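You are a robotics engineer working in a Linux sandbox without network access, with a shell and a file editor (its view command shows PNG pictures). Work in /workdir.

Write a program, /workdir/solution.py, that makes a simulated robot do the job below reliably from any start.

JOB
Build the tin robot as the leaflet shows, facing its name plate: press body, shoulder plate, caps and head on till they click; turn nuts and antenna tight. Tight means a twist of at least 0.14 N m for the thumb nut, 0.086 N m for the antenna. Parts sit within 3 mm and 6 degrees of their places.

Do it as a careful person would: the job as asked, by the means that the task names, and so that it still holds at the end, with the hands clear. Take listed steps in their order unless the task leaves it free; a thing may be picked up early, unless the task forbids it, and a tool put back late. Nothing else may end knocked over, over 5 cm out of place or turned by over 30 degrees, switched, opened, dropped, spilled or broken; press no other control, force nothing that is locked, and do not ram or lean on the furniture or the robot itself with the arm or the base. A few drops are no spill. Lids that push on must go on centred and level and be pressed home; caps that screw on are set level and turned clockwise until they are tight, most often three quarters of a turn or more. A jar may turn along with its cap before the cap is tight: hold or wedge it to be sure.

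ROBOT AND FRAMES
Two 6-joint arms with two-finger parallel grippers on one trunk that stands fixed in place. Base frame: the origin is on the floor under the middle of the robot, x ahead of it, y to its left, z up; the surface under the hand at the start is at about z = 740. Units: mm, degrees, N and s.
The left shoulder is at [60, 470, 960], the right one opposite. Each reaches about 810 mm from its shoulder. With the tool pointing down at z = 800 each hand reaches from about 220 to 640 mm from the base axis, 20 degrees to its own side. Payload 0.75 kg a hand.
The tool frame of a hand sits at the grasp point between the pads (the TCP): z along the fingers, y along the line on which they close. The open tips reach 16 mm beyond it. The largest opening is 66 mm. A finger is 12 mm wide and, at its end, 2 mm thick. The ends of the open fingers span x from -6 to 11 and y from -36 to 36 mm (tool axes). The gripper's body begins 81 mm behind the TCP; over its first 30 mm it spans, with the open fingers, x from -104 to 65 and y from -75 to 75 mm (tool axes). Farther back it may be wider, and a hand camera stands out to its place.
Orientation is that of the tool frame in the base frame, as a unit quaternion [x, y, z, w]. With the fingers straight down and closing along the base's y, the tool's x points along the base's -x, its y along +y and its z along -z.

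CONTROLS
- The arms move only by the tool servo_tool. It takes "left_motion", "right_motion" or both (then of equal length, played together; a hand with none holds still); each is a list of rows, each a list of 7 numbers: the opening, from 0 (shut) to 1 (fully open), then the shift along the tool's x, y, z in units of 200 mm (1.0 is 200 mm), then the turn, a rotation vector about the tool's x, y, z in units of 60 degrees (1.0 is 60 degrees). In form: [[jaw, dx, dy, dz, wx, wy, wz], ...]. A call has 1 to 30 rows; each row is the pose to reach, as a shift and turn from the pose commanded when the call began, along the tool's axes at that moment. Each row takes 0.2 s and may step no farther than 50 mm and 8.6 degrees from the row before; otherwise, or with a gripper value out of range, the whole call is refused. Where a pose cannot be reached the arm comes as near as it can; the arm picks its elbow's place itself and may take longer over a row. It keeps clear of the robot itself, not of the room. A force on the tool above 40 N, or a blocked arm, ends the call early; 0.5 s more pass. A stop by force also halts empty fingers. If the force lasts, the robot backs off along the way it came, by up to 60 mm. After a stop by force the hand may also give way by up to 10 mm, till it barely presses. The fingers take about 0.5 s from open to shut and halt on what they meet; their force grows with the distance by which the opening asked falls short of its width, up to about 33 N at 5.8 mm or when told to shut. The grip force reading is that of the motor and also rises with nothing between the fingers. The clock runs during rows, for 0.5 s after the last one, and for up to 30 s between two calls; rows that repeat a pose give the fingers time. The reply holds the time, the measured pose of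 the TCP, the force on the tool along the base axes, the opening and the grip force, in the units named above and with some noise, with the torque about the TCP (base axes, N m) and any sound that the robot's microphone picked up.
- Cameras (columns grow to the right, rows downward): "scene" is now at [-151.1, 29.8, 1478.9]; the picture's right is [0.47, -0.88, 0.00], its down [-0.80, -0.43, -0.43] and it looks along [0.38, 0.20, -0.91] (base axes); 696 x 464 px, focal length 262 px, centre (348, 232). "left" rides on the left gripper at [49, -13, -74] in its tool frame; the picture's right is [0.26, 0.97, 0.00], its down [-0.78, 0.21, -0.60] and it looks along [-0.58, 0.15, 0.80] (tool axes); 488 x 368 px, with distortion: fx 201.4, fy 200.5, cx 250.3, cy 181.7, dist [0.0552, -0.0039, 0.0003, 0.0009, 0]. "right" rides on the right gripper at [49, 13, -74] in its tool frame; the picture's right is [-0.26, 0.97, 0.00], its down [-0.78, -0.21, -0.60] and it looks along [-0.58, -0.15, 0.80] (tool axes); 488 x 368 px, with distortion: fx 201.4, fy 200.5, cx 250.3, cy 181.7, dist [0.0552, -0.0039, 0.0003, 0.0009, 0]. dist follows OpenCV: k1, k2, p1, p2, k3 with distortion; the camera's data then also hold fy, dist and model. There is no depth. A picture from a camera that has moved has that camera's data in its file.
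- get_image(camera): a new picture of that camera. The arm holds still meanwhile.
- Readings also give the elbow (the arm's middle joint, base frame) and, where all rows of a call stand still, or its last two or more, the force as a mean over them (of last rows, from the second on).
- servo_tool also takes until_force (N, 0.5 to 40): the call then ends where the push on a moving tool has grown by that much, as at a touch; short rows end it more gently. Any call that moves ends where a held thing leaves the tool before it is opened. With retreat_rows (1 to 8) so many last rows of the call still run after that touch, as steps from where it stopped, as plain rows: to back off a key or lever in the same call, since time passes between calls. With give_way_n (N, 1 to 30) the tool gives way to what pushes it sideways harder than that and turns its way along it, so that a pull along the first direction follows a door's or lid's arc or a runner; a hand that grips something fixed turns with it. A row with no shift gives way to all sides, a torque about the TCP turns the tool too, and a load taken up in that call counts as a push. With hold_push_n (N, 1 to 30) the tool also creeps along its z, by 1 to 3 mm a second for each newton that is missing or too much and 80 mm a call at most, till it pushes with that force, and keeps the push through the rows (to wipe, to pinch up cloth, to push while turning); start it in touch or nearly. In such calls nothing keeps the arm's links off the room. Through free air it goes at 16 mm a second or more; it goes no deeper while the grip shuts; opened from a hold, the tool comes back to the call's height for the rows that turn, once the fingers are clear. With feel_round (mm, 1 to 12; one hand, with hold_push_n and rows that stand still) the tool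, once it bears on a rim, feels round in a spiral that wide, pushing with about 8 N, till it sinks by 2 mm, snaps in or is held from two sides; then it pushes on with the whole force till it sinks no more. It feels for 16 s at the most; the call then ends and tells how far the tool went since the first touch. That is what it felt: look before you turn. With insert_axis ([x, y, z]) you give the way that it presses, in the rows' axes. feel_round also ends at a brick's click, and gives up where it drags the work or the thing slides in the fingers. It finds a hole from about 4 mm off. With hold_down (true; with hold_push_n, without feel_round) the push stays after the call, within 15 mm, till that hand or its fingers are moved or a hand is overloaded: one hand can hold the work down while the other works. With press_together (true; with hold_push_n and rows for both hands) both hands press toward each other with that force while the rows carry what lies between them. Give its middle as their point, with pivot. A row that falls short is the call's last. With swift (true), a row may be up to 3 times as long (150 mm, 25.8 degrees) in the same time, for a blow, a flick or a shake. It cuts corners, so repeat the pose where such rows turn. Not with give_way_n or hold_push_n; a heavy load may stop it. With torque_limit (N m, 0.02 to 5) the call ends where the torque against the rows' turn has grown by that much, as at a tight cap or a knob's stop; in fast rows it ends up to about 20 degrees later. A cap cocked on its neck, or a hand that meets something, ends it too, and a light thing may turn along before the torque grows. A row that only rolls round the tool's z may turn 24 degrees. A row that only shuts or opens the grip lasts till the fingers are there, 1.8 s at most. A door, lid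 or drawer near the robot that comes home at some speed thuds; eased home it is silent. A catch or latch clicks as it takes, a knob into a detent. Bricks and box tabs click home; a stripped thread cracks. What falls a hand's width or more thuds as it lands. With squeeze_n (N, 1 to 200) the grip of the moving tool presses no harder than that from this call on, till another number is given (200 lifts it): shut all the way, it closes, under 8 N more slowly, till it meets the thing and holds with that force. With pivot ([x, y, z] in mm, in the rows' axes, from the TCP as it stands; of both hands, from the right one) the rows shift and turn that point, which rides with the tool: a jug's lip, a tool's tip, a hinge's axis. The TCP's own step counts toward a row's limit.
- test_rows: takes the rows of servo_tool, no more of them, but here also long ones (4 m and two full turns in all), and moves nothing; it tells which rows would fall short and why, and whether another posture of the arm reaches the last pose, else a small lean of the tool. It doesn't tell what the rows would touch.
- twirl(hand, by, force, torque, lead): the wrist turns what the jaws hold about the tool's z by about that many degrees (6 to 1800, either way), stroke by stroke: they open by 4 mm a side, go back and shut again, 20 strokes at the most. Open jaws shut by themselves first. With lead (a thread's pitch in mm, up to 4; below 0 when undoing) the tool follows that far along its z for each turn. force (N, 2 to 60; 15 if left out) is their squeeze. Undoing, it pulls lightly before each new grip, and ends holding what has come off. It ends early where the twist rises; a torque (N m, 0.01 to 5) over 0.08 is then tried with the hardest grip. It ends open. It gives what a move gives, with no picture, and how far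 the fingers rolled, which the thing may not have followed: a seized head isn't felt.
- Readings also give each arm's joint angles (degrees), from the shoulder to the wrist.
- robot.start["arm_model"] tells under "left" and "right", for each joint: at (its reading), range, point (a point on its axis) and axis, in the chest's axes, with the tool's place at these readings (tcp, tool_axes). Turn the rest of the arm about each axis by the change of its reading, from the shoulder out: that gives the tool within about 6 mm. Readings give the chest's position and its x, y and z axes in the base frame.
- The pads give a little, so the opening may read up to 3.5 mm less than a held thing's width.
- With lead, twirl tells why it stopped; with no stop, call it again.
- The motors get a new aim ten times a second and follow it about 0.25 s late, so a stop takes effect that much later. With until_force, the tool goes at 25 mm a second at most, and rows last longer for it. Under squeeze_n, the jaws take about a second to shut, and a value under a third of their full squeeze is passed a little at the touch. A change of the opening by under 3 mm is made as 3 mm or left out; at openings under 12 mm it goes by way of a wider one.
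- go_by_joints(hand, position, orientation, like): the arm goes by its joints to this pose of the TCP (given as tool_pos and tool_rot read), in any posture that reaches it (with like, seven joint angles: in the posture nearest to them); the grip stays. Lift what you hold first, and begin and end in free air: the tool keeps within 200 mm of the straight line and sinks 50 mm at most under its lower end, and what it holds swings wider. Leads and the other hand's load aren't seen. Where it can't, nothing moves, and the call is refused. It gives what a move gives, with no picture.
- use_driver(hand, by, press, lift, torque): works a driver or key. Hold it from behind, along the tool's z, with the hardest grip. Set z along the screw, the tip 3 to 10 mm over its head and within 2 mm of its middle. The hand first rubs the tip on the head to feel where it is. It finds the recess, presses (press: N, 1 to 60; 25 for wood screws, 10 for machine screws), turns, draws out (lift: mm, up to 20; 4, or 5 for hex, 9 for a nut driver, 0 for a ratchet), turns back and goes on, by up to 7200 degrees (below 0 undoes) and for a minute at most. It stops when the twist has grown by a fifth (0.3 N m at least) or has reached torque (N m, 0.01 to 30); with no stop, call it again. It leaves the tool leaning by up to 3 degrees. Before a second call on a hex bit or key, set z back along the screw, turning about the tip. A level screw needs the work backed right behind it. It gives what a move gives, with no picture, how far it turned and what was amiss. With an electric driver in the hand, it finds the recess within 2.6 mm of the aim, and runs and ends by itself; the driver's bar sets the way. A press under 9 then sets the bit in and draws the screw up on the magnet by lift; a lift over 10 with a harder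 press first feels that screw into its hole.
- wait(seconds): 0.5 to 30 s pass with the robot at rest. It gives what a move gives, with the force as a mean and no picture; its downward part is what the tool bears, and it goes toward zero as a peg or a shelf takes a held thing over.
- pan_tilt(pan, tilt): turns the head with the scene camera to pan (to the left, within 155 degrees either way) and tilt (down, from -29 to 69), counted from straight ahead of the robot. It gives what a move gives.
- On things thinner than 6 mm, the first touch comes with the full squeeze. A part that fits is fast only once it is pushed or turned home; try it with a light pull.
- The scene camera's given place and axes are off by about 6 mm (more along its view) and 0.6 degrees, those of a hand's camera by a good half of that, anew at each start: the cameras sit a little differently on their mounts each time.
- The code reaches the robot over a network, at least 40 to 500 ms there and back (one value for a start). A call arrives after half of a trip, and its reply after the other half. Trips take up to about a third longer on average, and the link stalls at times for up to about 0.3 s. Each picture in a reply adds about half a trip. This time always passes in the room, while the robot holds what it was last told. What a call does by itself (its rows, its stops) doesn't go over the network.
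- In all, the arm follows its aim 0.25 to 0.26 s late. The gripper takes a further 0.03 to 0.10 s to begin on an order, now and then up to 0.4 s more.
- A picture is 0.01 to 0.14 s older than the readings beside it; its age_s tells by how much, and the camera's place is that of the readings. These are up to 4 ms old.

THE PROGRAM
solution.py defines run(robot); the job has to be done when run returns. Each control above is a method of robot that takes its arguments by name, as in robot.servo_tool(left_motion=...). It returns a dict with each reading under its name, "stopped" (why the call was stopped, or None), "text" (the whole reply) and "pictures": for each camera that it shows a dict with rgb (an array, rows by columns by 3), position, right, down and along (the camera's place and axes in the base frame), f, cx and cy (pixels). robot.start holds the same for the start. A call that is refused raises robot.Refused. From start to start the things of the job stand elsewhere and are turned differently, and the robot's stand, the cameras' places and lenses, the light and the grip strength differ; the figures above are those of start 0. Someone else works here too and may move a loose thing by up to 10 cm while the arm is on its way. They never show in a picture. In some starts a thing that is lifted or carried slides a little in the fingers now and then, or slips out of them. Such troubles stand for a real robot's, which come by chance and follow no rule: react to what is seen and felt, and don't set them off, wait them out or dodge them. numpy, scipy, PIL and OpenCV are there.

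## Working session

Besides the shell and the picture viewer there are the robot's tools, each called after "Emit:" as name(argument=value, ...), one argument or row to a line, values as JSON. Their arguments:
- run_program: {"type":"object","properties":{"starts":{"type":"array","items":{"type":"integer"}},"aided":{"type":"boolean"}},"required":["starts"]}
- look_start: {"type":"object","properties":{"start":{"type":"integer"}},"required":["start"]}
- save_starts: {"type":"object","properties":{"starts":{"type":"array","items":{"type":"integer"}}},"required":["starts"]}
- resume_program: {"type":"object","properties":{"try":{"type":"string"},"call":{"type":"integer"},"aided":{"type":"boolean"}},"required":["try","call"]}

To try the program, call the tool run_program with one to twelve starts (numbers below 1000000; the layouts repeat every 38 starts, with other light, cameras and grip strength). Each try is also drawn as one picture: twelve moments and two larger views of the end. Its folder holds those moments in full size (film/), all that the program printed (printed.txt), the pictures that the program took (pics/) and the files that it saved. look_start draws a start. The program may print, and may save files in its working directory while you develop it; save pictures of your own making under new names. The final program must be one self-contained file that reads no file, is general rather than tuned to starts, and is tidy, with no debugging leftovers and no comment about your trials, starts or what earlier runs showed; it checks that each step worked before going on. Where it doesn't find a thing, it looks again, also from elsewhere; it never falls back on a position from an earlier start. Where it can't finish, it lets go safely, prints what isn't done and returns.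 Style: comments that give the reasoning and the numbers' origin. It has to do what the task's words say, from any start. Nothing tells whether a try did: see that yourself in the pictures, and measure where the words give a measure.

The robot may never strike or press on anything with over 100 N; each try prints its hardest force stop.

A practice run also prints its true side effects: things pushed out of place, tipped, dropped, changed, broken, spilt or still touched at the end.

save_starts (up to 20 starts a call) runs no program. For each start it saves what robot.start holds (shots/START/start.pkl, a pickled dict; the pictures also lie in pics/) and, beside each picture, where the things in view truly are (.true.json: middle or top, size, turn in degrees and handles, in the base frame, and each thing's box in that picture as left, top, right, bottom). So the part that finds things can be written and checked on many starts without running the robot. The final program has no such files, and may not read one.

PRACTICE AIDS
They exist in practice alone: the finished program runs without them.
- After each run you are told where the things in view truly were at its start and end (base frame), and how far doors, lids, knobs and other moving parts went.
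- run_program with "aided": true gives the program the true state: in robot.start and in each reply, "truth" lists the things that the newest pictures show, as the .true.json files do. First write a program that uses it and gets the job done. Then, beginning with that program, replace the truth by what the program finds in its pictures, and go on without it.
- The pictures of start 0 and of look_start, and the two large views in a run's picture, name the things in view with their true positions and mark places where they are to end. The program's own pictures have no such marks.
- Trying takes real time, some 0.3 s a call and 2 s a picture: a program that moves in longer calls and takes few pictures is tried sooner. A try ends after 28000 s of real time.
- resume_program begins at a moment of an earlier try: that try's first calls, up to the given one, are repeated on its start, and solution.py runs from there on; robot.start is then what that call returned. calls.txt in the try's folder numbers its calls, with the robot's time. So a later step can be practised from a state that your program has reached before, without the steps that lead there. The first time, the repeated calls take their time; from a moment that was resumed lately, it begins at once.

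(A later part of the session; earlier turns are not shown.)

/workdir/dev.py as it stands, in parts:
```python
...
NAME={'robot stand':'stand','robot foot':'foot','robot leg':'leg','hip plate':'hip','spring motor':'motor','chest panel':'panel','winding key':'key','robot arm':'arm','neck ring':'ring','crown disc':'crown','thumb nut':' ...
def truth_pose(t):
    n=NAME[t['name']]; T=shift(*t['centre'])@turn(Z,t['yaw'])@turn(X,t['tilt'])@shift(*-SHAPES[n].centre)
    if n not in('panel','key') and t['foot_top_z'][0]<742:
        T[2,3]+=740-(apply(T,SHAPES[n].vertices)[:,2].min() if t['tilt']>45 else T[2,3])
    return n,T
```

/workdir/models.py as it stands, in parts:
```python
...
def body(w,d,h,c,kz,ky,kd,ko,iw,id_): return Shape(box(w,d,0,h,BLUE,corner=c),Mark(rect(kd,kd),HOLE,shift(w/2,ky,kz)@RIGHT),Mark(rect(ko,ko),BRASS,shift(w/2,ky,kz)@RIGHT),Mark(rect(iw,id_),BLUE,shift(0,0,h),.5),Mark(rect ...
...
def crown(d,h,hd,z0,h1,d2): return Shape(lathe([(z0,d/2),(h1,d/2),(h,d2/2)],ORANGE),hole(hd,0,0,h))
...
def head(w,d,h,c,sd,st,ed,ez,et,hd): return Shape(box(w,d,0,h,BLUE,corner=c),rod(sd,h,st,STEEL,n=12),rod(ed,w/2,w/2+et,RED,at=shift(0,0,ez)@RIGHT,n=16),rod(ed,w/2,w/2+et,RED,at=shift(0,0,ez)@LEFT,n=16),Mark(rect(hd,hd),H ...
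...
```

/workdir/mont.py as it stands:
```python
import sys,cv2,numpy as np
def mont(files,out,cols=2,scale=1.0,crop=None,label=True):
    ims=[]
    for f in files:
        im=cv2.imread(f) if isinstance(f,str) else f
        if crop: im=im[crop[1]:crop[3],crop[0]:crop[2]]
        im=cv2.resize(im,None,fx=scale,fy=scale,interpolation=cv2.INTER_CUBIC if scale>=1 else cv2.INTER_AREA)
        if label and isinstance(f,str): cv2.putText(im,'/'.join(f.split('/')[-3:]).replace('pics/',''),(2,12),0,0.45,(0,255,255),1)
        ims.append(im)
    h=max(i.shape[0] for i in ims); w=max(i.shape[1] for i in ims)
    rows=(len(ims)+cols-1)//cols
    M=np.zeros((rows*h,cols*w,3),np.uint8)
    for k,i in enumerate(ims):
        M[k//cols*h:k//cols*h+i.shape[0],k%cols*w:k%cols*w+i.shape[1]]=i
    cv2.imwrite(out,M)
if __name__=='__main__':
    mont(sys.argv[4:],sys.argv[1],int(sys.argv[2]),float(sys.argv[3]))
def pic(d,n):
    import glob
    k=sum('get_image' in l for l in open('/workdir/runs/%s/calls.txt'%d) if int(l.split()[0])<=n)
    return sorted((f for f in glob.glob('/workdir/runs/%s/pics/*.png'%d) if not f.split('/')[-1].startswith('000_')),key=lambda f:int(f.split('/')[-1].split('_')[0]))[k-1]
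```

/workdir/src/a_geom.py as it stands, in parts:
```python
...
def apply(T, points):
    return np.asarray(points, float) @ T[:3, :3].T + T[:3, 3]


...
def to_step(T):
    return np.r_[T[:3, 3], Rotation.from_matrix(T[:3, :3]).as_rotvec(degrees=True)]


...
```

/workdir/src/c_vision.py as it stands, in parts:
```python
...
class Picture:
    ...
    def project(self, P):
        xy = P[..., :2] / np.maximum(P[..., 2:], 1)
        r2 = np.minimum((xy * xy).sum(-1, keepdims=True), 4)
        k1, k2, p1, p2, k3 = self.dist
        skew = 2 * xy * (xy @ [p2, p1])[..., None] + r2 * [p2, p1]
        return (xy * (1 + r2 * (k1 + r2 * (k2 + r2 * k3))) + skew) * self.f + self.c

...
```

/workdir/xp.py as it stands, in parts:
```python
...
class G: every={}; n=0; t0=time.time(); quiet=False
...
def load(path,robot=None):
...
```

```bash
cd /workdir && cat src/c_vision.py; cat xp.py; cat devsol2.py
```

```text
# ---------------------------------------------------------------------------
# Pictures and colours.
# ---------------------------------------------------------------------------

def ramp(x, zero, one):
    return np.clip((x - zero) / (one - zero), 0, 1)


class Picture:
    """One camera picture. Colours are judged against the green table, which takes out the camera's cast."""

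    def __init__(self, data, table_tint=None):
        self.rgb = np.asarray(data['rgb'], np.float32)
        self.height, self.width = self.rgb.shape[:2]
        self.f = np.array([data['f'], data.get('fy', data['f'])])
        self.c = np.array([data['cx'], data['cy']]) - PIXEL_CENTRE
        self.dist = np.array(data.get('dist', np.zeros(5)), float)
        axes = np.c_[data['right'], data['down'], data['along']]
        self.read = pose(data['position'], Rotation.from_matrix(axes).as_matrix())
        logs = np.log(cv2.GaussianBlur(self.rgb, (0, 0), 0.6) + 12)
        tint = np.dstack([logs[..., 0] - logs[..., 1], logs[..., 2] - logs[..., 1], logs.mean(2)])
        some = tint[::4, ::4].reshape(-1, 3)
        green = some[(some[:, 0] + some[:, 1] < -0.2) & (np.abs(some[:, 0] - some[:, 1]) < 0.3) & (some[:, 2] > 4)]
        self.table_tint = np.median(green, axis=0) if len(green) > 300 or table_tint is None else table_tint
        self.tint = tint - self.table_tint
        self.maps = {}

    def project(self, P):
        xy = P[..., :2] / np.maximum(P[..., 2:], 1)
        r2 = np.minimum((xy * xy).sum(-1, keepdims=True), 4)
        k1, k2, p1, p2, k3 = self.dist
        skew = 2 * xy * (xy @ [p2, p1])[..., None] + r2 * [p2, p1]
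        return (xy * (1 + r2 * (k1 + r2 * (k2 + r2 * k3))) + skew) * self.f + self.c

    def rays(self, uv):
        uv = np.asarray(uv, float).reshape(-1, 2)
        P = np.c_[(uv - self.c) / self.f, np.ones(len(uv))] * 100
        for _ in range(5):
            P[:, :2] -= (self.project(P) - uv) / self.f * 85
        return P / np.linalg.norm(P, axis=1, keepdims=True)

    def inside(self, uv, border=3):
        return ((uv >= border) & (uv < [self.width - 1 - border, self.height - 1 - border])).all(-1)

    def likeness(self, colour):
        """How much each pixel looks like the colour, from 0 to 1."""
        if colour not in self.maps:
            self.maps[colour] = colour_likeness(colour, *np.moveaxis(self.tint, 2, 0)).astype(np.float32)
        return self.maps[colour]

    def look_up(self, colours, uv):
        """The likeness at rows of points, each row with its own colour."""
        out = np.zeros(uv.shape[:-1], np.float32)
        for colour in np.unique(colours):
            rows = colours == colour
            out[rows] = sample(self.likeness(colour), uv[rows])
        return out


def sample(image, uv):
    flat = uv.reshape(len(uv), -1, 2).astype(np.float32)
    out = cv2.remap(image, flat, None, cv2.INTER_LINEAR, borderMode=cv2.BORDER_REPLICATE)
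    return out.reshape(uv.shape[:-1] + image.shape[2:])


# The usual tints of the colours from TABLE to HOLE, in the measures of colour_likeness; the last is that of no part.
TINTS = np.array([(0, 0, 0), (1.1, 0.15, -0.35), (-0.24, 0.58, -0.3), (0.35, -0.7, -0.2), (0.74, -0.4, -0.1),
                  (0.18, 0.15, -0.75), (0.18, 0.14, 0), (0.27, 0, 0.25), (0.35, -0.08, 0), (0.2, 0.1, -1.2), (0, 0, 0)])


def colour_likeness(colour, red, blue, light):
    """red and blue are the logarithms of R/G and B/G, light that of the brightness; the table has 0, 0, 0."""
    if colour == RED:
        return ramp(red, 0.3, 0.7) * ramp(blue, -0.3, -0.05)
    if colour == BLUE:
        return ramp(blue - red, 0.15, 0.5) * ramp(blue, 0.1, 0.3)
    if colour == YELLOW:
        return ramp(red - blue, 0.2, 0.6) * ramp(blue, 0.05, -0.2)
    if colour == ORANGE:
        return ramp(red, 0.35, 0.6) * ramp(blue, 0.0, -0.25)
    if colour in (BLACK, FINGER):
        return ramp(light, -0.25, -0.7) * ramp(red + blue, 0.05, 0.2) * ramp(np.abs(red - blue), 0.4, 0.2)
    if colour == HOLE:
        return ramp(light, -0.1, -0.9)
    if colour == STEEL:
        return ramp(red + blue, 0.08, 0.25) * ramp(np.abs(red - blue), 0.3, 0.15) * ramp(light, -1.0, -0.6)
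    if colour == CREAM:
        return ramp(red, 0.08, 0.18) * ramp(red, 0.42, 0.32) * ramp(red - blue, 0.08, 0.16) * ramp(light, -0.6, -0.3)
    if colour == WOOD:
        return ramp(red, 0.2, 0.33) * ramp(red, 0.75, 0.6) * ramp(blue, 0.12, 0.02) * ramp(blue, -0.5, -0.35)
    return ramp(np.hypot(red, blue), 0.2, 0.08) * ramp(light, -1.3, -0.9)


# ---------------------------------------------------------------------------
# Fitting shapes to pictures. Every pose that is not known exactly is a Guess
# in a Belief; a Sighting ties a shape to a picture through a chain of
# poses. The fit moves the guesses till the shapes' edges lie on the picture's.
# ---------------------------------------------------------------------------

class Guess:
    """An uncertain pose. Its errors are small steps in its own frame."""

    def __init__(self, T):
        self.value = T.copy()

    def link(self):
        return self.value, np.eye(6)

    def move(self, step):
        self.value = self.value @ from_step(step)

    def away_from(self, value):
        return to_step(inv(value) @ self.value)


class Back:
    """A link of a chain, gone through backward."""

    def __init__(self, link):
        self.link = link


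def follow(chain):
    """The product of a chain of poses, and how it steps (in the chain's first frame) with each guess in it."""
    T, slopes = np.eye(4), []
    for link in chain:
        backward = isinstance(link, Back)
        link = link.link if backward else link
        if isinstance(link, np.ndarray):
            T = T @ (inv(link) if backward else link)
            continue
        own, slope = link.link()
        if backward:
            slopes.append((link, -adjoint(T) @ slope))
            T = T @ inv(own)
        else:
            T = T @ own
            slopes.append((link, adjoint(T) @ slope))
    return T, slopes


class Sighting:
    """A shape in a picture. The chain leads from the camera to the shape. With weight 0 it only hides others."""

    def __init__(self, picture, shape, chain, weight=1.0):
        self.picture, self.shape, self.chain, self.weight = picture, shape, chain, weight
        self.points = np.zeros((0, 3))
        self.support = self.seen = 0.0

    def place(self):
        self.T = follow(self.chain)[0]
        self.eye = inv(self.T)[:3, 3]
        centre = apply(self.T, self.shape.centre)
        self.way, self.cone = unit(centre), math.asin(min(self.shape.radius / np.linalg.norm(centre), 1))

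    def may_cover(self, other):
        return self.cone > 1.5 or self.way @ other.way > math.cos(min(self.cone + other.cone + 0.03, math.pi))

    def cast(self, rays, margin=0.0):
        return self.shape.cast(self.eye, rays @ self.T[:3, :3], margin)

    def lay_points(self, others, spacing):
        """Spreads points along the edges that the camera can see, with the colours to expect on both sides."""
        picture, shape = self.picture, self.shape
        weights = shape.edge_weights(self.eye)
        edges = np.flatnonzero(weights)
        ends = apply(self.T, shape.ends[edges])
        ahead = ends[..., 2].min(1) > 10
        edges, ends = edges[ahead], picture.project(ends[ahead])
        lengths = np.linalg.norm(ends[:, 1] - ends[:, 0], axis=1) + 1e-9
        marks = np.arange(spacing / 2, lengths.sum(), spacing)
        k = np.searchsorted(np.cumsum(lengths), marks)
        along = 1 - (np.cumsum(lengths)[k] - marks) / lengths[k]
        edges = edges[k]
        ways = shape.ends[edges, 1] - shape.ends[edges, 0]
        points = shape.ends[edges, 0] + along[:, None] * ways
        P = apply(self.T, points)
        uv = picture.project(P)
        tangents = picture.project(apply(self.T, points + 0.01 * ways)) - uv
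        normals = tangents[:, ::-1] * [1, -1] / (np.linalg.norm(tangents, axis=1, keepdims=True) + 1e-12)
        inward = picture.project(apply(self.T, shape.middles[edges])) - uv
        normals *= np.where((normals * inward).sum(1) > 0, -1, 1)[:, None]
        distance = np.linalg.norm(P, axis=1)
        rays = np.concatenate([picture.rays(uv + d * normals) for d in (-1.5, 1.5)])
        depth, colour = np.full(len(rays), np.inf), np.full(len(rays), TABLE)
        keep = picture.inside(uv)
        for other in others:
            d, c = other.cast(rays)
            colour[d < depth] = c[d < depth]
            depth = np.minimum(depth, d)
            # A finger's outline is less sure than a part's, so points keep 1 mm clear of it.
            margin = 1.0 if other.shape.solid_colours[0] == FINGER and other is not self else -0.15
            keep &= other.cast(P / distance[:, None], margin)[0] > distance - 0.3
        depth, colour = depth.reshape(2, -1), colour.reshape(2, -1)
        # Next to the outline of something nearer, the picture's edge would be that thing's.
        keep &= (depth > distance - 8).all(0) | (colour == shape.colours[edges]).all(0) & (depth > distance - 25).all(0)
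        keep &= colour[1] != FINGER
        self.inner = np.where(shape.printed[edges] | np.isinf(depth[0]), shape.colours[edges], colour[0])[keep]
        self.outer = colour[1][keep]
        self.edges, self.along = edges[keep], along[keep]
        self.points, self.uv, self.normals = points[keep], uv[keep], normals[keep]
        self.weights = weights[self.edges] * self.weight * spacing / 3

    def find_edges(self, reach):
        """Looks across each point for the three likeliest edges: strong ones that part the right colours."""
        if not len(self.points):
            return
        steps = np.arange(-reach - 2, reach + 2.1, 0.5)
        across = self.uv[:, None] + steps[:, None] * self.normals[:, None]
        beside = (self.normals[:, ::-1] * [1, -1])[:, None]
        rgb = sum(sample(self.picture.rgb, across + d * beside) for d in (-1, 0, 1)) / 3
        slope = np.linalg.norm(rgb[:, 5:-3] - rgb[:, 3:-5] + rgb[:, 6:-2] - rgb[:, 2:-6], axis=2) / 3
        inner, outer = (self.picture.look_up(c, across) for c in (self.inner, self.outer))
        parts = np.maximum(inner[:, :-8] - inner[:, 8:], 0) + np.maximum(outer[:, 8:] - outer[:, :-8], 0)
        # Where no table shows beyond an outline, the background is unknown and only the inner colour can tell.
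        unknown = (self.outer == TABLE) & (outer[:, len(steps) // 2:].max(1) < 0.5)
        parts += 0.55 * inner[:, :-8] * unknown[:, None]
        fits = np.where((self.inner == self.outer)[:, None], 0.1 + 0.3 * (inner[:, :-8] + inner[:, 8:]),
                        0.1 + 0.9 * np.minimum(parts, 1))
        score = slope ** 2 / (slope ** 2 + 10 ** 2) * fits
        before, at, after = slope[:, :-2], slope[:, 1:-1], slope[:, 2:]
        score = score[:, 1:-1] * (at >= before) * (at > after) * (0.5 + 0.5 * at / (at.max(1, keepdims=True) + 1e-6))
        offsets = steps[5:-5] + 0.25 * (before - after) / np.minimum(before - 2 * at + after, -1e-6)
        best = np.argsort(-score, axis=1)[:, :3]
        self.scores = np.take_along_axis(score, best, 1)
        self.offsets = np.where(self.scores > 0, np.take_along_axis(offsets, best, 1), 0)

    def pull(self, width):
        """The normal equations for a step in the camera's frame; edges beyond `width` pixels fade out."""
        T, slopes = follow(self.chain)
        P = apply(T, self.points)
        gaps = self.offsets - ((self.picture.project(P) - self.uv) * self.normals).sum(1)[:, None]
        odds = self.scores * np.exp(-0.5 * (gaps / width) ** 2)
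        shares = odds / (odds.sum(1, keepdims=True) + 0.15)
        n = self.normals * self.picture.f / P[:, 2:]
        g = np.c_[n, -(n * P[:, :2]).sum(1) / P[:, 2]]
        # The last three columns stand for errors that all points share: a swollen outline and a small shift.
        J = np.c_[g, np.cross(P, g) * RAD, np.full(len(P), SWELL), self.normals * SLIDE]
        w = self.weights / max(EDGE_NOISE, 0.5 * width) ** 2
        self.shares = shares.sum(1)
        self.gaps = (shares * gaps).sum(1) / (self.shares + 1e-9)
        self.seen = self.weights.sum() / self.weight
        self.support = (self.weights * self.shares).sum() / self.weights.sum()
        H, b = (J.T * (w * self.shares)) @ J, J.T @ (w * self.shares * self.gaps)
        shared = H[:6, 6:] @ np.linalg.inv(H[6:, 6:] + np.eye(3))
        return H[:6, :6] - shared @ H[6:, :6], b[:6] - shared @ b[6:], slopes


def lay_out(sightings, spacing):
    for s in sightings:
        s.place()
    active = [s for s in sightings if s.weight]
    for s in active:
        s.lay_points([o for o in sightings if o.picture is s.picture and o.may_cover(s)], spacing)
    return [s for s in active if len(s.points)]


class Belief:
    """A set of guesses with their joint covariance: a Kalman filter whose measurements are pictures."""

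    def __init__(self, *pairs):
        self.slots, self.cov = {}, np.zeros((0, 0))
        for guess, spread in pairs:
            self.add(guess, spread)

    def add(self, guess, spread):
        self.slots[guess] = len(self.cov) + np.arange(len(spread))
        self.cov = np.pad(self.cov, (0, len(spread)))
        self.loosen(guess, spread)
        return guess

    def drop(self, guess):
        gone = self.slots.pop(guess, None)
        if gone is not None:
            self.cov = np.delete(np.delete(self.cov, gone, 0), gone, 1)
            self.slots = {g: k - len(gone) * (k[0] > gone[0]) for g, k in self.slots.items()}

    def loosen(self, guess, spread, keep=1.0):
        """Scales what is known of the guess by `keep` and adds fresh doubt."""
        k = self.slots[guess]
        self.cov[k] *= np.reshape(keep, (-1, 1))
        self.cov[:, k] *= keep
        self.cov[k, k] += np.square(spread) + 1e-8

    def rows(self, slopes):
        S = np.zeros((6, len(self.cov)))
        for guess, slope in slopes:
            if guess in self.slots:
                S[:, self.slots[guess]] += slope
        return S

    def doubt(self, chain):
        """The covariance of a chain's product, as a step in its last frame."""
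        T, slopes = follow(chain)
        S = adjoint(inv(T)) @ self.rows(slopes)
        return S @ self.cov @ S.T

    def save(self):
        return {g: g.value for g in self.slots}, dict(self.slots), self.cov.copy()

    def restore(self, saved):
        for guess, value in saved[0].items():
            guess.value = value
        self.slots, self.cov = dict(saved[1]), saved[2].copy()

    def fit(self, sightings, reaches):
        """Moves the guesses to fit the pictures, searching `reaches` pixels wide in turn."""
        before, firmness = {g: g.value for g in self.slots}, np.linalg.inv(self.cov)
        for reach in reaches:
            active = lay_out(sightings, 4 if reach > 4 else 2.5)
            for s in active:
                s.find_edges(reach)
            for width in np.geomspace(0.5 * reach, max(0.2 * reach, 0.9), 4):
                away = np.concatenate([g.away_from(value) for g, value in before.items()])
                H, b = firmness.copy(), -firmness @ away
                for s in active:
                    own_H, own_b, slopes = s.pull(width)
                    S = self.rows(slopes)
                    H += S.T @ own_H @ S
                    b += S.T @ own_b
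                step = np.linalg.solve(H, b)
                for guess, k in self.slots.items():
                    guess.move(step[k])
        self.cov = np.linalg.inv(H)
        self.cov = (self.cov + self.cov.T) / 2

    def jump(self, saved):
        """How far the guesses have moved since they were saved, in standard deviations."""
        away = np.concatenate([guess.away_from(value) for guess, value in saved[0].items()])
        return math.sqrt(away @ np.linalg.solve(saved[2], away))

    def pin(self, chain, T, spread):
        """Takes it as measured that the chain's product is T, to within the spread."""
        now, slopes = follow(chain)
        S = adjoint(inv(now)) @ self.rows(slopes)
        gain = self.cov @ S.T @ np.linalg.inv(S @ self.cov @ S.T + np.diag(np.square(spread)))
        step = gain @ to_step(inv(now) @ T)
        for guess, k in self.slots.items():
            guess.move(step[k])
        self.cov = self.cov - gain @ S @ self.cov


def best_shift(sightings, reach, step=2):
    """The shift in the picture that best puts the sightings' outlines between the right colours, and its merit,
    which is less for a short outline."""
    active = lay_out(sightings, 4)
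    if not active:
        return np.zeros(2), 0.0
    picture = active[0].picture
    uv, normals, inner, outer = (np.concatenate([getattr(s, k) for s in active])
                                 for k in ('uv', 'normals', 'inner', 'outer'))
    use = np.flatnonzero(inner != outer)
    if len(use) < 8:
        return np.zeros(2), 0.0
    use = use[::1 + len(use) // 150]
    grid = np.arange(-reach, reach + 1, step)
    shifts = np.stack(np.meshgrid(grid, grid), -1).reshape(-1, 2)
    within, without = (uv[use, None] + d * normals[use, None] + shifts for d in (-2.5, 2.5))
    merit = (picture.look_up(inner[use], within) - picture.look_up(inner[use], without)
             + picture.look_up(outer[use], without) - picture.look_up(outer[use], within)).mean(0) / 2
    best = np.argmax(merit * (1 - 0.15 * (shifts ** 2).sum(1) / reach ** 2))
    return shifts[best], float(merit[best]) * math.sqrt(min(len(use) / 75, 1))
# helpers for experiments
import dev
from dev import *
import pickle as _p
class G: every={}; n=0; t0=time.time(); quiet=False
def note(*a):
    if not G.quiet: open('out.txt','a').write('%d '%G.n+' '.join('%.2f'%x if isinstance(x,float) else str(x) for x in a)+'\n')
def note_joints(arm):
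    if G.quiet: return
    import re
    T,ax,pt=arm.linkage.frames(arm.q); M=np.array(eval(re.search(arm.side+r'_ft_torque: (\[.*?\])',arm.text).group(1)))
    tau=np.cross(ax,T[:3,3]-pt)@arm.force/1000+ax@M
    open('joints.txt','a').write(' '.join('%.3f'%x for x in np.r_[G.n,arm.side=='left',arm.sure,arm.q,arm.aim,arm.lean,tau])+'\n')
def note_fit(sc,viewers,views,parts,found,seen,jump):
    if G.quiet: return
    note('    fit',''.join(v.side[0] for v in viewers),' '.join('%s %.2f/%d'%(p.kind,found[p],seen[p]) for p in parts),'jump %.1f'%jump)
    for v,S in zip(viewers,views): cv2.imwrite('ov_%04d%s.jpg'%(G.n,v.side[0]),overlay(S,2,False))
def note_drafts(view,blob,best):
    note('    blob',len(blob),view.ground(blob.mean(0),12)[0][:2].round(),' | '.join('%s %s %d g%d q%.2f l%d'%(d.part.kind,'xyz'[np.abs(d.rest[2,:3]).argmax()]+'+-'[int(d.rest[2,:3].sum()<0)],heading((d.P@inv(d.rest))[:3,0]),d.gain,d.quality,d.lead) for d in sorted(best,key=lambda d:-d.lead)[:3]))
def note_error(e):
    if not isinstance(e,Trouble):
        import traceback; note('EXCEPTION',traceback.format_exc())
def note_view(sc,arm,point):
    if not G.quiet: sc.truth=sc.robot.truth; save(sc,'view',point)
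def note_stage(sc,tag):
    if G.quiet: return
    sc.truth=sc.robot.truth; save(sc,tag)
    k=tag.split()[-1]
    if sc.truth and tag.startswith('done'):
        for cam in ('left',): 
            note('   truth',[(np.round(to_step(inv(truth_pose(st)[1])@truth_pose(t)[1]),1).tolist()) for st in sc.truth if st['name']=='robot stand' for t in sc.truth if NAME.get(t['name'])==k and t['foot_top_z'][0]>750])
def report(sc):
    seen={}
    def grab(cam):
        sc.robot.get_image(camera=cam)
        for t in sc.robot.truth or []: seen[t['name'],tuple(np.round(t['centre']))]=t
    grab('scene'); st=sc.built('stand')
    for arm,yaw,z in ((sc.left,0,200),(sc.right,0,200)):
        p=st.T[:3,3]+z*Z; f=heading(p-arm.linkage.shoulder)
        for pitch,d in product((45,30,60),(200,240,280)):
            q=arm.posture(sc.aimed(arm,p,downward(p,f+yaw,pitch),d,(0,-.5)))
            if q is not None and sc.gaps(arm,arm.balls(q),sc.obstacles()).min()>15:
                sc.travel(arm,q,66); grab(arm.side); sc.park(arm); break
    json.dump(list(seen.values()),open('final.json','w'))
for _k in ('note_error','note_stage','note','note_joints','note_fit','note_drafts','note_view'): setattr(dev,_k,globals()[_k])
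class Rec:
    "wraps the robot: counts calls and logs"
    def __init__(s,robot,n0=0): s.r=robot; s.start=robot.start; s.Refused=robot.Refused; G.n=n0; s.truth=robot.start.get('truth'); s.log=open('log.txt','a'); s.last=robot.start
    def __getattr__(s,k):
        f=getattr(s.r,k)
        def call(**kw):
            t0=time.time()
            try: r=f(**kw)
            except s.Refused as e:
                note('REFUSED',k,e); raise
            G.n+=1; s.last=r
            if r.get('truth'):
                s.truth=r['truth']
                for t in r['truth']: G.every[t['name'],tuple(np.round(t['centre']))]=t
            t=r['text']; s.log.write('#%d %s %s real %.1f\n%s\n'%(G.n,k,{a:(b if 'motion' not in a else len(b)) for a,b in kw.items()},time.time()-t0,t if k!='get_image' else '')); s.log.flush()
            extra=[l for l in t.split('\n') if l and k!='get_image' and not l.startswith(('time_s','left_','right_','chest','head pan','left joints allow','right joints allow'))]
            if extra: note('  >>',k,' | '.join(extra)[:400])
            return r
        return call
class _P(_p.Pickler):
    def persistent_id(s,o):
        if isinstance(o,Rec): return 'robot'
        if o is Finder.UNKNOWN: return 'unknown'
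        if isinstance(o,Shape):
            for k,v in SHAPES.items():
                if o is v: return 'shape:'+k
        if isinstance(o,Grip):
            for k,v in GRIPS.items():
                if o in v: return 'grip:%s:%d'%(k,v.index(o))
class _U(_p.Unpickler):
    def persistent_load(s,i): return s.robot if i=='robot' else Finder.UNKNOWN if i=='unknown' else SHAPES[i[6:]] if i[0]=='s' else GRIPS[i.split(':')[1]][int(i.split(':')[2])]
def save(obj,tag='',point=None):
    obj.point=point
    for a in obj.arms: a.picture.maps={}
    _P(open('ck_%d.pkl'%G.n,'wb')).dump((G.n,obj)); note('CHECKPOINT',tag,'real %.0f'%(time.time()-G.t0))
def load(path,robot=None):
    u=_U(open('/workdir/runs/'+path,'rb')); u.robot=robot; G.n,obj=u.load()
    new=[Step(*s) for s in STEPS]
    for a,b in zip(getattr(obj,'steps',[]),new):
        a.__dict__.update({k:v for k,v in b.__dict__.items() if k not in('part','spin','done','begun') and (k!='pushes' or k not in a.__dict__)}); a.__dict__.setdefault('begun',False)
    for a in obj.arms: a.__dict__.setdefault('clicked',False); a.__dict__.setdefault('thudded',False); a.__dict__.setdefault('calls',0); a.__dict__.setdefault('stops',0); a.__dict__.setdefault('failures',0); a.picture.maps={}
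    if hasattr(obj.left,'grasp') and not hasattr(obj.left.grasp.grip,'flat'): obj.left.grasp.grip.flat=False; obj.left.grasp.grip.short=0
    for p in obj.kit: p.__dict__.setdefault('ups',RESTS[p.kind][:1]); p.__dict__.setdefault('doubted',False); p.__dict__.setdefault('misses',0); p.__dict__.setdefault('whence',np.zeros(3))
    return obj
def stub(sc,things,extra=()):
    for n,T in [truth_pose(t) for t in things if t['name'] in NAME]+list(extra):
        if n not in('key','panel'): sc.lay(Part(n),T)
def hull(pts): return ConvexHull(np.array(pts,float)).equations
class Aided(Builder):
    def seek(s,arm,part):
        c=[truth_pose(t)[1] for t in s.robot.truth if NAME.get(t['name'])==part.kind]
        note('SEEK',part.kind,len(c))
        if c and part.host is None: s.lay(part,min(c,key=lambda T:np.linalg.norm(T[:3,3]-part.T[:3,3])))
        s.fit([arm],[part],(12,8,4,2),30)
def setup4(robot):
    sc=Aided(robot); R=lambda k,up,x,y,yaw:(k,shift(x,y)@turn(Z,yaw)@resting(SHAPES[k],np.array(up,float)))
    things=json.load(open('/workdir/shots/4/pics/000_scene.true.json'))['things']
    stub(sc,things,[R('shoulder',Z,328.4,-37.9,65),R('head',Y,364+3,-385-7,-30),R('cap',Z,534,-101,0),R('cap',Z,640,-215,0),R('antenna',Y,594,-110,66),R('rack',Z,635.3,361.8,-84)])
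    rack=sc.parts[-1]
    for n,T in [truth_pose(t) for t in things]:
        if n in('key','panel'): sc.put(Part(n),rack,inv(rack.T)@T,[1,.5,.5,2,1,1])
    sc.parts[0].built=True
    sc.fixtures=[(shift(712,156,740),LEAFLET)]; sc.table=hull([(270,-620),(270,790),(980,790),(980,-620)])
    sc.steps=[Step(*s) for s in STEPS]
    return sc
def nearest(sc,step):
    step.part=min((p for p in sc.parts if p.kind==step.kind and not p.built),key=lambda p:np.linalg.norm(p.centre-sc.left.linkage.shoulder))
def do(sc,k):
    step=sc.steps[k]; nearest(sc,step); sc.fetch(step.part,sc.final_grasps(step)); save(sc,'held %d %s'%(k,step.kind))
    v=sc.put_on(step); save(sc,'in %d'%k)
    if step.finish=='screw': sc.screw(step)
    else:
        if step.finish=='press': sc.press(step)
        sc.leave(step,v)
    save(sc,'done %d %s'%(k,step.kind))
def why(sc,arm,part,g,P=None,obs=None):
    P=part.T if P is None else P; T=sc.tool_for(P,g); q=arm.posture(T)
    if q is None: return 'ik'
    way=[q]+[arm.posture(U,q,2.0) for U in (T@shift(0,0,-20),T@shift(0,0,-sc.BACK),raised(T,30))]
    if any(p is None for p in way): return 'ik2'
    b=np.concatenate([arm.balls(p,g.gape) for p in way[:3]])
    o=['low %.1f self %.1f'%(b[:,2].min()-740,part.shape.gaps(apply(inv(P),b[:,:3]),b[:,3]).min())]
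    for p in sc.parts:
        d=p.shape.gaps(apply(inv(p.T),b[:,:3]),b[:,3]).min()
        if d<6 and p is not part: o.append('%s %.1f'%(p.kind,d))
    o.append('fix %.1f'%min(s.gaps(apply(inv(U),b[:,:3]),b[:,3]).min() for U,s in sc.fixtures)); o.append('tab %.1f'%(b[:,2]-b[:,3]-740)[b[:,3]>=5].min())
    return ' '.join(o)
def why_seat(sc,step,g):
    arm=sc.left; out=[]
    for spin in range(0,360,max(REPEAT.get(step.kind,360),90)):
        way=[arm.posture(sc.goal(step,d,spin)@g.H,None,3.) for d in (step.gates[0]+20,step.gates[0],step.gates[0]/2,0)]
        if any(q is None for q in way): out.append('ik'); continue
        b=np.concatenate([arm.balls(q,g.grip.width+6) for q in way])
        out.append(str([(p.kind,round(float(d),1)) for p in sc.parts if p is not step.part for d in [p.shape.gaps(apply(inv(p.T),b[:,:3]),b[:,3]).min()] if d<4]))
    return out
def dry(sc,verbose=True):
    fin=lambda g:g.grip.final and not g.tilt; moves=0; fails=[]; t0=time.time()
    site=sc.choose_site(); st=sc.built('stand'); cor=sc.corridor(st.T[:2,3],site)
    if np.linalg.norm(site-st.T[:2,3])>=25:
        for p in sc.loose():
            if sc.within(p,cor):
                try: a,g,P=sc.next_move(p,[g for g in grasps(p.kind) if fin(g)],cor); sc.lay(p,P); moves+=1
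                except Trouble as e: fails.append('clear '+p.kind)
        sc.lay(st,shift(*(site-st.T[:2,3]))@st.T)
    clear=moves
    for step in sc.steps:
        nearest(sc,step); t=time.time(); f=sc.final_grasps(step); p=step.part
        try:
            for n in range(5):
                a,g,P=sc.next_move(p,f)
                if verbose: print(step.kind,a.side,g.grip.centre,g.spin,g.tilt,p.centre,P is not None and P[:3,3],'%.1f'%(time.time()-t))
                if P is None: break
                sc.lay(p,P); moves+=1
            else: fails.append('loop '+p.kind)
        except Trouble as e:
            fails.append(p.kind)
            if verbose:
                print(e,p.centre,time.time()-t)
                for g in grasps(p.kind):
                    if (g.tilt==0 or p.T[2,2]<.5 and abs(g.tilt) in (40,50)) and g.spin%180==0 and verbose>1: print('    ',g.grip.centre,g.spin,g.tilt,[why(sc,a,p,g) for a in sc.arms],why_seat(sc,step,g) if g.tilt==0 else '')
        sc.put(p,sc.built(step.host),step.seat,np.ones(6)); p.built=True
    return site,clear,moves,fails,round(time.time()-t0)
def tr(robot,name,sc=None):
    robot.get_image(camera='right'); 
    note('TRUTH',[(t['centre'],t['yaw'],t['tilt'],t['foot_top_z']) for t in robot.truth if name in t['name']])
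import sys; sys.path.insert(0,'/workdir')
from xp import *
def run(robot):
    robot=Rec(robot); sc=Job(robot); n=int(os.getcwd().split('start')[-1]); data=[]
    sc.attempt(lambda: sc.take_stock(sc.kit))
    def views(part,tag,few=False):
        point=part.centre*[1,1,0]+[0,0,752]
        angles=[((0,25,-25),(0,12,25,40,-15,-30)),((60,40),(30,20,10)),((-60,-40),(30,20,10)),((0,15,-15),(30,20,10)),((130,100),(30,20,10)),((-130,-100),(30,20,10)),
                ((0,15),(50,45)),((70,50),(50,45)),((-70,-50),(50,45))]
        for a in sc.arms:
            k=0
            for yaws,pitches in angles[::2] if few or a is sc.right else angles:
                q=sc.viewpoint(a,point,yaws,pitches)
                if q is None: continue
                try: sc.park(a.other); sc.travel(a,q,66)
                except Trouble: continue
                a.shoot(); old=part.T
                known=[p for p in sc.parts if np.linalg.norm(p.centre-point)<160]
                sc.fit([a],known,(8,4,2),20); sc.truth=robot.truth; sc.tag=tag; sc.subject=part; sc.viewer=a; save(sc,'data '+tag,point); k+=1
            if k>=4: break
    def right(part):
        for _ in range(3):
            try:
                sc.fetch(part,sc.upright_grasps(part)); sc.put_away(sc.left); return True
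            except Trouble as e:
                note('TROUBLE',e); sc.attempt(lambda: sc.recover(True)); sc.take_stock([part])
                if not part.guess: return False
    def flip(part):
        mid=shift(*part.shape.centre); sc.lay(part,part.T@mid@turn(Y,180)@inv(mid))
    for kind in ('crown','head','body'):
        p=sc.first(kind)
        if not p.guess: continue
        if kind!='crown': views(p,kind+' lying',True)
        if not right(p): continue
        views(p,kind+' up')
        if kind=='head': continue
        flip(p)
        if right(p): flip(p); views(p,kind+' flipped')
    robot.pan_tilt(pan=150,tilt=-25)
```

```bash
cd /workdir && cat > e5.py <<'EOF'
from xp import *
import re,glob,pickle
G.quiet=True
D=[]
for s in (6004,6013,6021,6030,6035,6046):
    for l in open('runs/072_start%d/out.txt'%s):
        m=re.match(r'(\d+) CHECKPOINT data (\w+) (\w+)',l)
        if not m: continue
        sc=load('072_start%d/ck_%s.pkl'%(s,m[1])); a=sc.viewer; p=sc.subject
        C=a.T@a.mount.value
        tr=[truth_pose(t)[1] for t in sc.truth or [] if NAME.get(t['name'])==p.kind]
        tt=[t for t in sc.truth or [] if NAME.get(t['name'])==p.kind]
        D.append(dict(s=s,n=int(m[1]),kind=m[2],tag=m[3],pic=a.picture,C=C,P=p.T,side=a.side,truth=tr[0] if tr else None,t=tt[0] if tt else None))
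        a.picture.maps={}
pickle.dump(D,open('data72.pkl','wb'))
seen=set()
for d in D:
    k=(d['s'],d['kind'],d['tag'])
    if k in seen: continue
    if d['truth'] is None: continue
    seen.add(k); print(k,to_step(inv(d['truth'])@d['P']).round(0),d['P'][2,:3].round(2),d['t'].get('tilt'),d['t'].get('yaw'))
EOF
python e5.py; grep -n "def truth_pose" -A22 dev.py lib0.py | head -60
```

```text
(6004, 'crown', 'up') [ -1.   1.   0.  -0.   0. -78.] [-0. -0.  1.] 0 138.0
(6004, 'crown', 'flipped') [  0.  -1.   0.   2.   2. -90.] [-0. -0. -1.] 178 70.0
(6004, 'body', 'lying') [-2. -0.  2. -0.  0. -0.] [-0.  1.  0.] 90 177.0
(6004, 'body', 'up') [  2. -28.  44. -17. 118. 118.] [0. 0. 1.] 90 177.0
(6004, 'body', 'flipped') [  3.  44.  44.  89. -13.  13.] [ 0.  0. -1.] 90 177.0
(6013, 'crown', 'up') [   0.   -0.    0.   -0.    0. -143.] [ 0. -0.  1.] 0 -177.0
(6013, 'crown', 'flipped') [   1.    0.   -0.   -0.   -0. -159.] [-0. -0. -1.] 180 21.0
(6013, 'body', 'lying') [ 1.  0.  0.  0.  0. -0.] [-0.  1. -0.] 90 24.0
(6013, 'body', 'up') [ 1.  1.  0.  0. -0.  0.] [0. 0. 1.] 0 -20.0
(6013, 'body', 'flipped') [ 2. -1. -0.  0.  0. -0.] [ 0. -0. -1.] 180 -20.0
(6021, 'crown', 'up') [ 1. -7.  0. -0. -0. 44.] [ 0. -0.  1.] 0 -24.0
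(6021, 'crown', 'flipped') [-5.  6.  1.  4. -2. 46.] [ 0.  0. -1.] 176 26.0
(6021, 'body', 'lying') [ 7.  0.  1.  0. -1.  0.] [ 0.  1. -0.] 90 -96.0
(6021, 'body', 'up') [-103.  -28.   59.  -72.  -65.  -65.] [ 0. -0.  1.] 90 -96.0
(6021, 'body', 'flipped') [-102.   44.   59.   66.   74.  -74.] [-0. -0. -1.] 90 -96.0
(6030, 'crown', 'up') [  2.  -2.  -0.  -0.   0. -67.] [ 0. -0.  1.] 0 127.0
(6030, 'crown', 'flipped') [  0.  -3.  -0.  -0.   0. -69.] [-0.  0. -1.] 180 -9.0
(6030, 'body', 'lying') [ 3. -0. -2. -0. -0.  0.] [0. 1. 0.] 90 65.0
(6030, 'body', 'up') [-0.  3.  0.  0. -0. -0.] [0. 0. 1.] 0 0.0
(6030, 'body', 'flipped') [ 0.  3. -0.  0. -0. -0.] [-0. -0. -1.] 180 180.0
(6035, 'crown', 'up') [-0. -3.  0. -0.  0. 27.] [-0. -0.  1.] 0 53.0
(6035, 'crown', 'flipped') [-0.  2. -0. -0. -0. 20.] [-0.  0. -1.] 180 80.0
(6035, 'body', 'lying') [-1. -0. -1.  0. -0.  0.] [ 0.  1. -0.] 90 -155.0
(6035, 'body', 'up') [ 1.  1. -0.  0.  0. -1.] [-0.  0.  1.] 0 -59.0
(6035, 'body', 'flipped') [-1.  2.  0. -0.  0.  0.] [ 0.  0. -1.] 180 120.0
(6046, 'crown', 'up') [ -4.  -4.   0.   0.  -0. 104.] [ 0. -0.  1.] 0 -84.0
(6046, 'crown', 'flipped') [ -5.   2.   1.   2.  -3. 109.] [-0.  0. -1.] 177 -71.0
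(6046, 'body', 'lying') [ 6. -0. -6. -0. -0.  0.] [0. 1. 0.] 90 105.0
(6046, 'body', 'up') [  6. -28.  37. -76.  58.  58.] [-0.  0.  1.] 90 105.0
(6046, 'body', 'flipped') [  7.  44.  36.  62. -80.  80.] [ 0.  0. -1.] 90 105.0
dev.py:20:def truth_pose(t):
dev.py-21-    n=NAME[t['name']]; T=shift(*t['centre'])@turn(Z,t['yaw'])@turn(X,t['tilt'])@shift(*-SHAPES[n].centre)
dev.py-22-    if n not in('panel','key') and t['foot_top_z'][0]<742:
dev.py-23-        T[2,3]+=740-(apply(T,SHAPES[n].vertices)[:,2].min() if t['tilt']>45 else T[2,3])
dev.py-24-    return n,T
```

```bash
cd /workdir && cat > e6.py <<'EOF'
from xp import *
import pickle
D=pickle.load(open('data72.pkl','rb'))
def crop(d,size=150,r=None):
    sh=SHAPES[d['kind']]; pic=d['pic']; uv=pic.project(apply(inv(d['C'])@d['P'],sh.vertices)); c=(uv.min(0)+uv.max(0))/2; r=r or (uv.max(0)-uv.min(0)).max()/2+5
    k=size/2/r; M=np.array([[k,0,size/2-k*c[0]],[0,k,size/2-k*c[1]]])
    return cv2.warpAffine(pic.rgb.clip(0,255).astype(np.uint8)[...,::-1],M,(size,size),flags=cv2.INTER_CUBIC)
def sheet(rows,out,size=150):
    n=max(map(len,rows)); im=np.zeros((len(rows)*size,n*size,3),np.uint8)
    for i,r in enumerate(rows):
        for j,c in enumerate(r): im[i*size:(i+1)*size,j*size:(j+1)*size]=c
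    cv2.imwrite(out,im)
if __name__=='__main__':
    S=sorted({d['s'] for d in D})
    sheet([[crop(d,120) for d in D if d['s']==s and d['kind']=='crown' and d['tag']==t] for s in S for t in ('up','flipped')],'v/crown.png',120)
    sheet([[crop(d,170) for d in D if d['s']==s and d['kind']=='head' and d['tag']=='up'] for s in S],'v/head.png',170)
    sheet([[crop(d,170) for d in D if d['s']==s and d['kind']=='body' and d['tag']=='up'] for s in S],'v/body.png',170)
EOF
python e6.py
```

```text
(no output)
```

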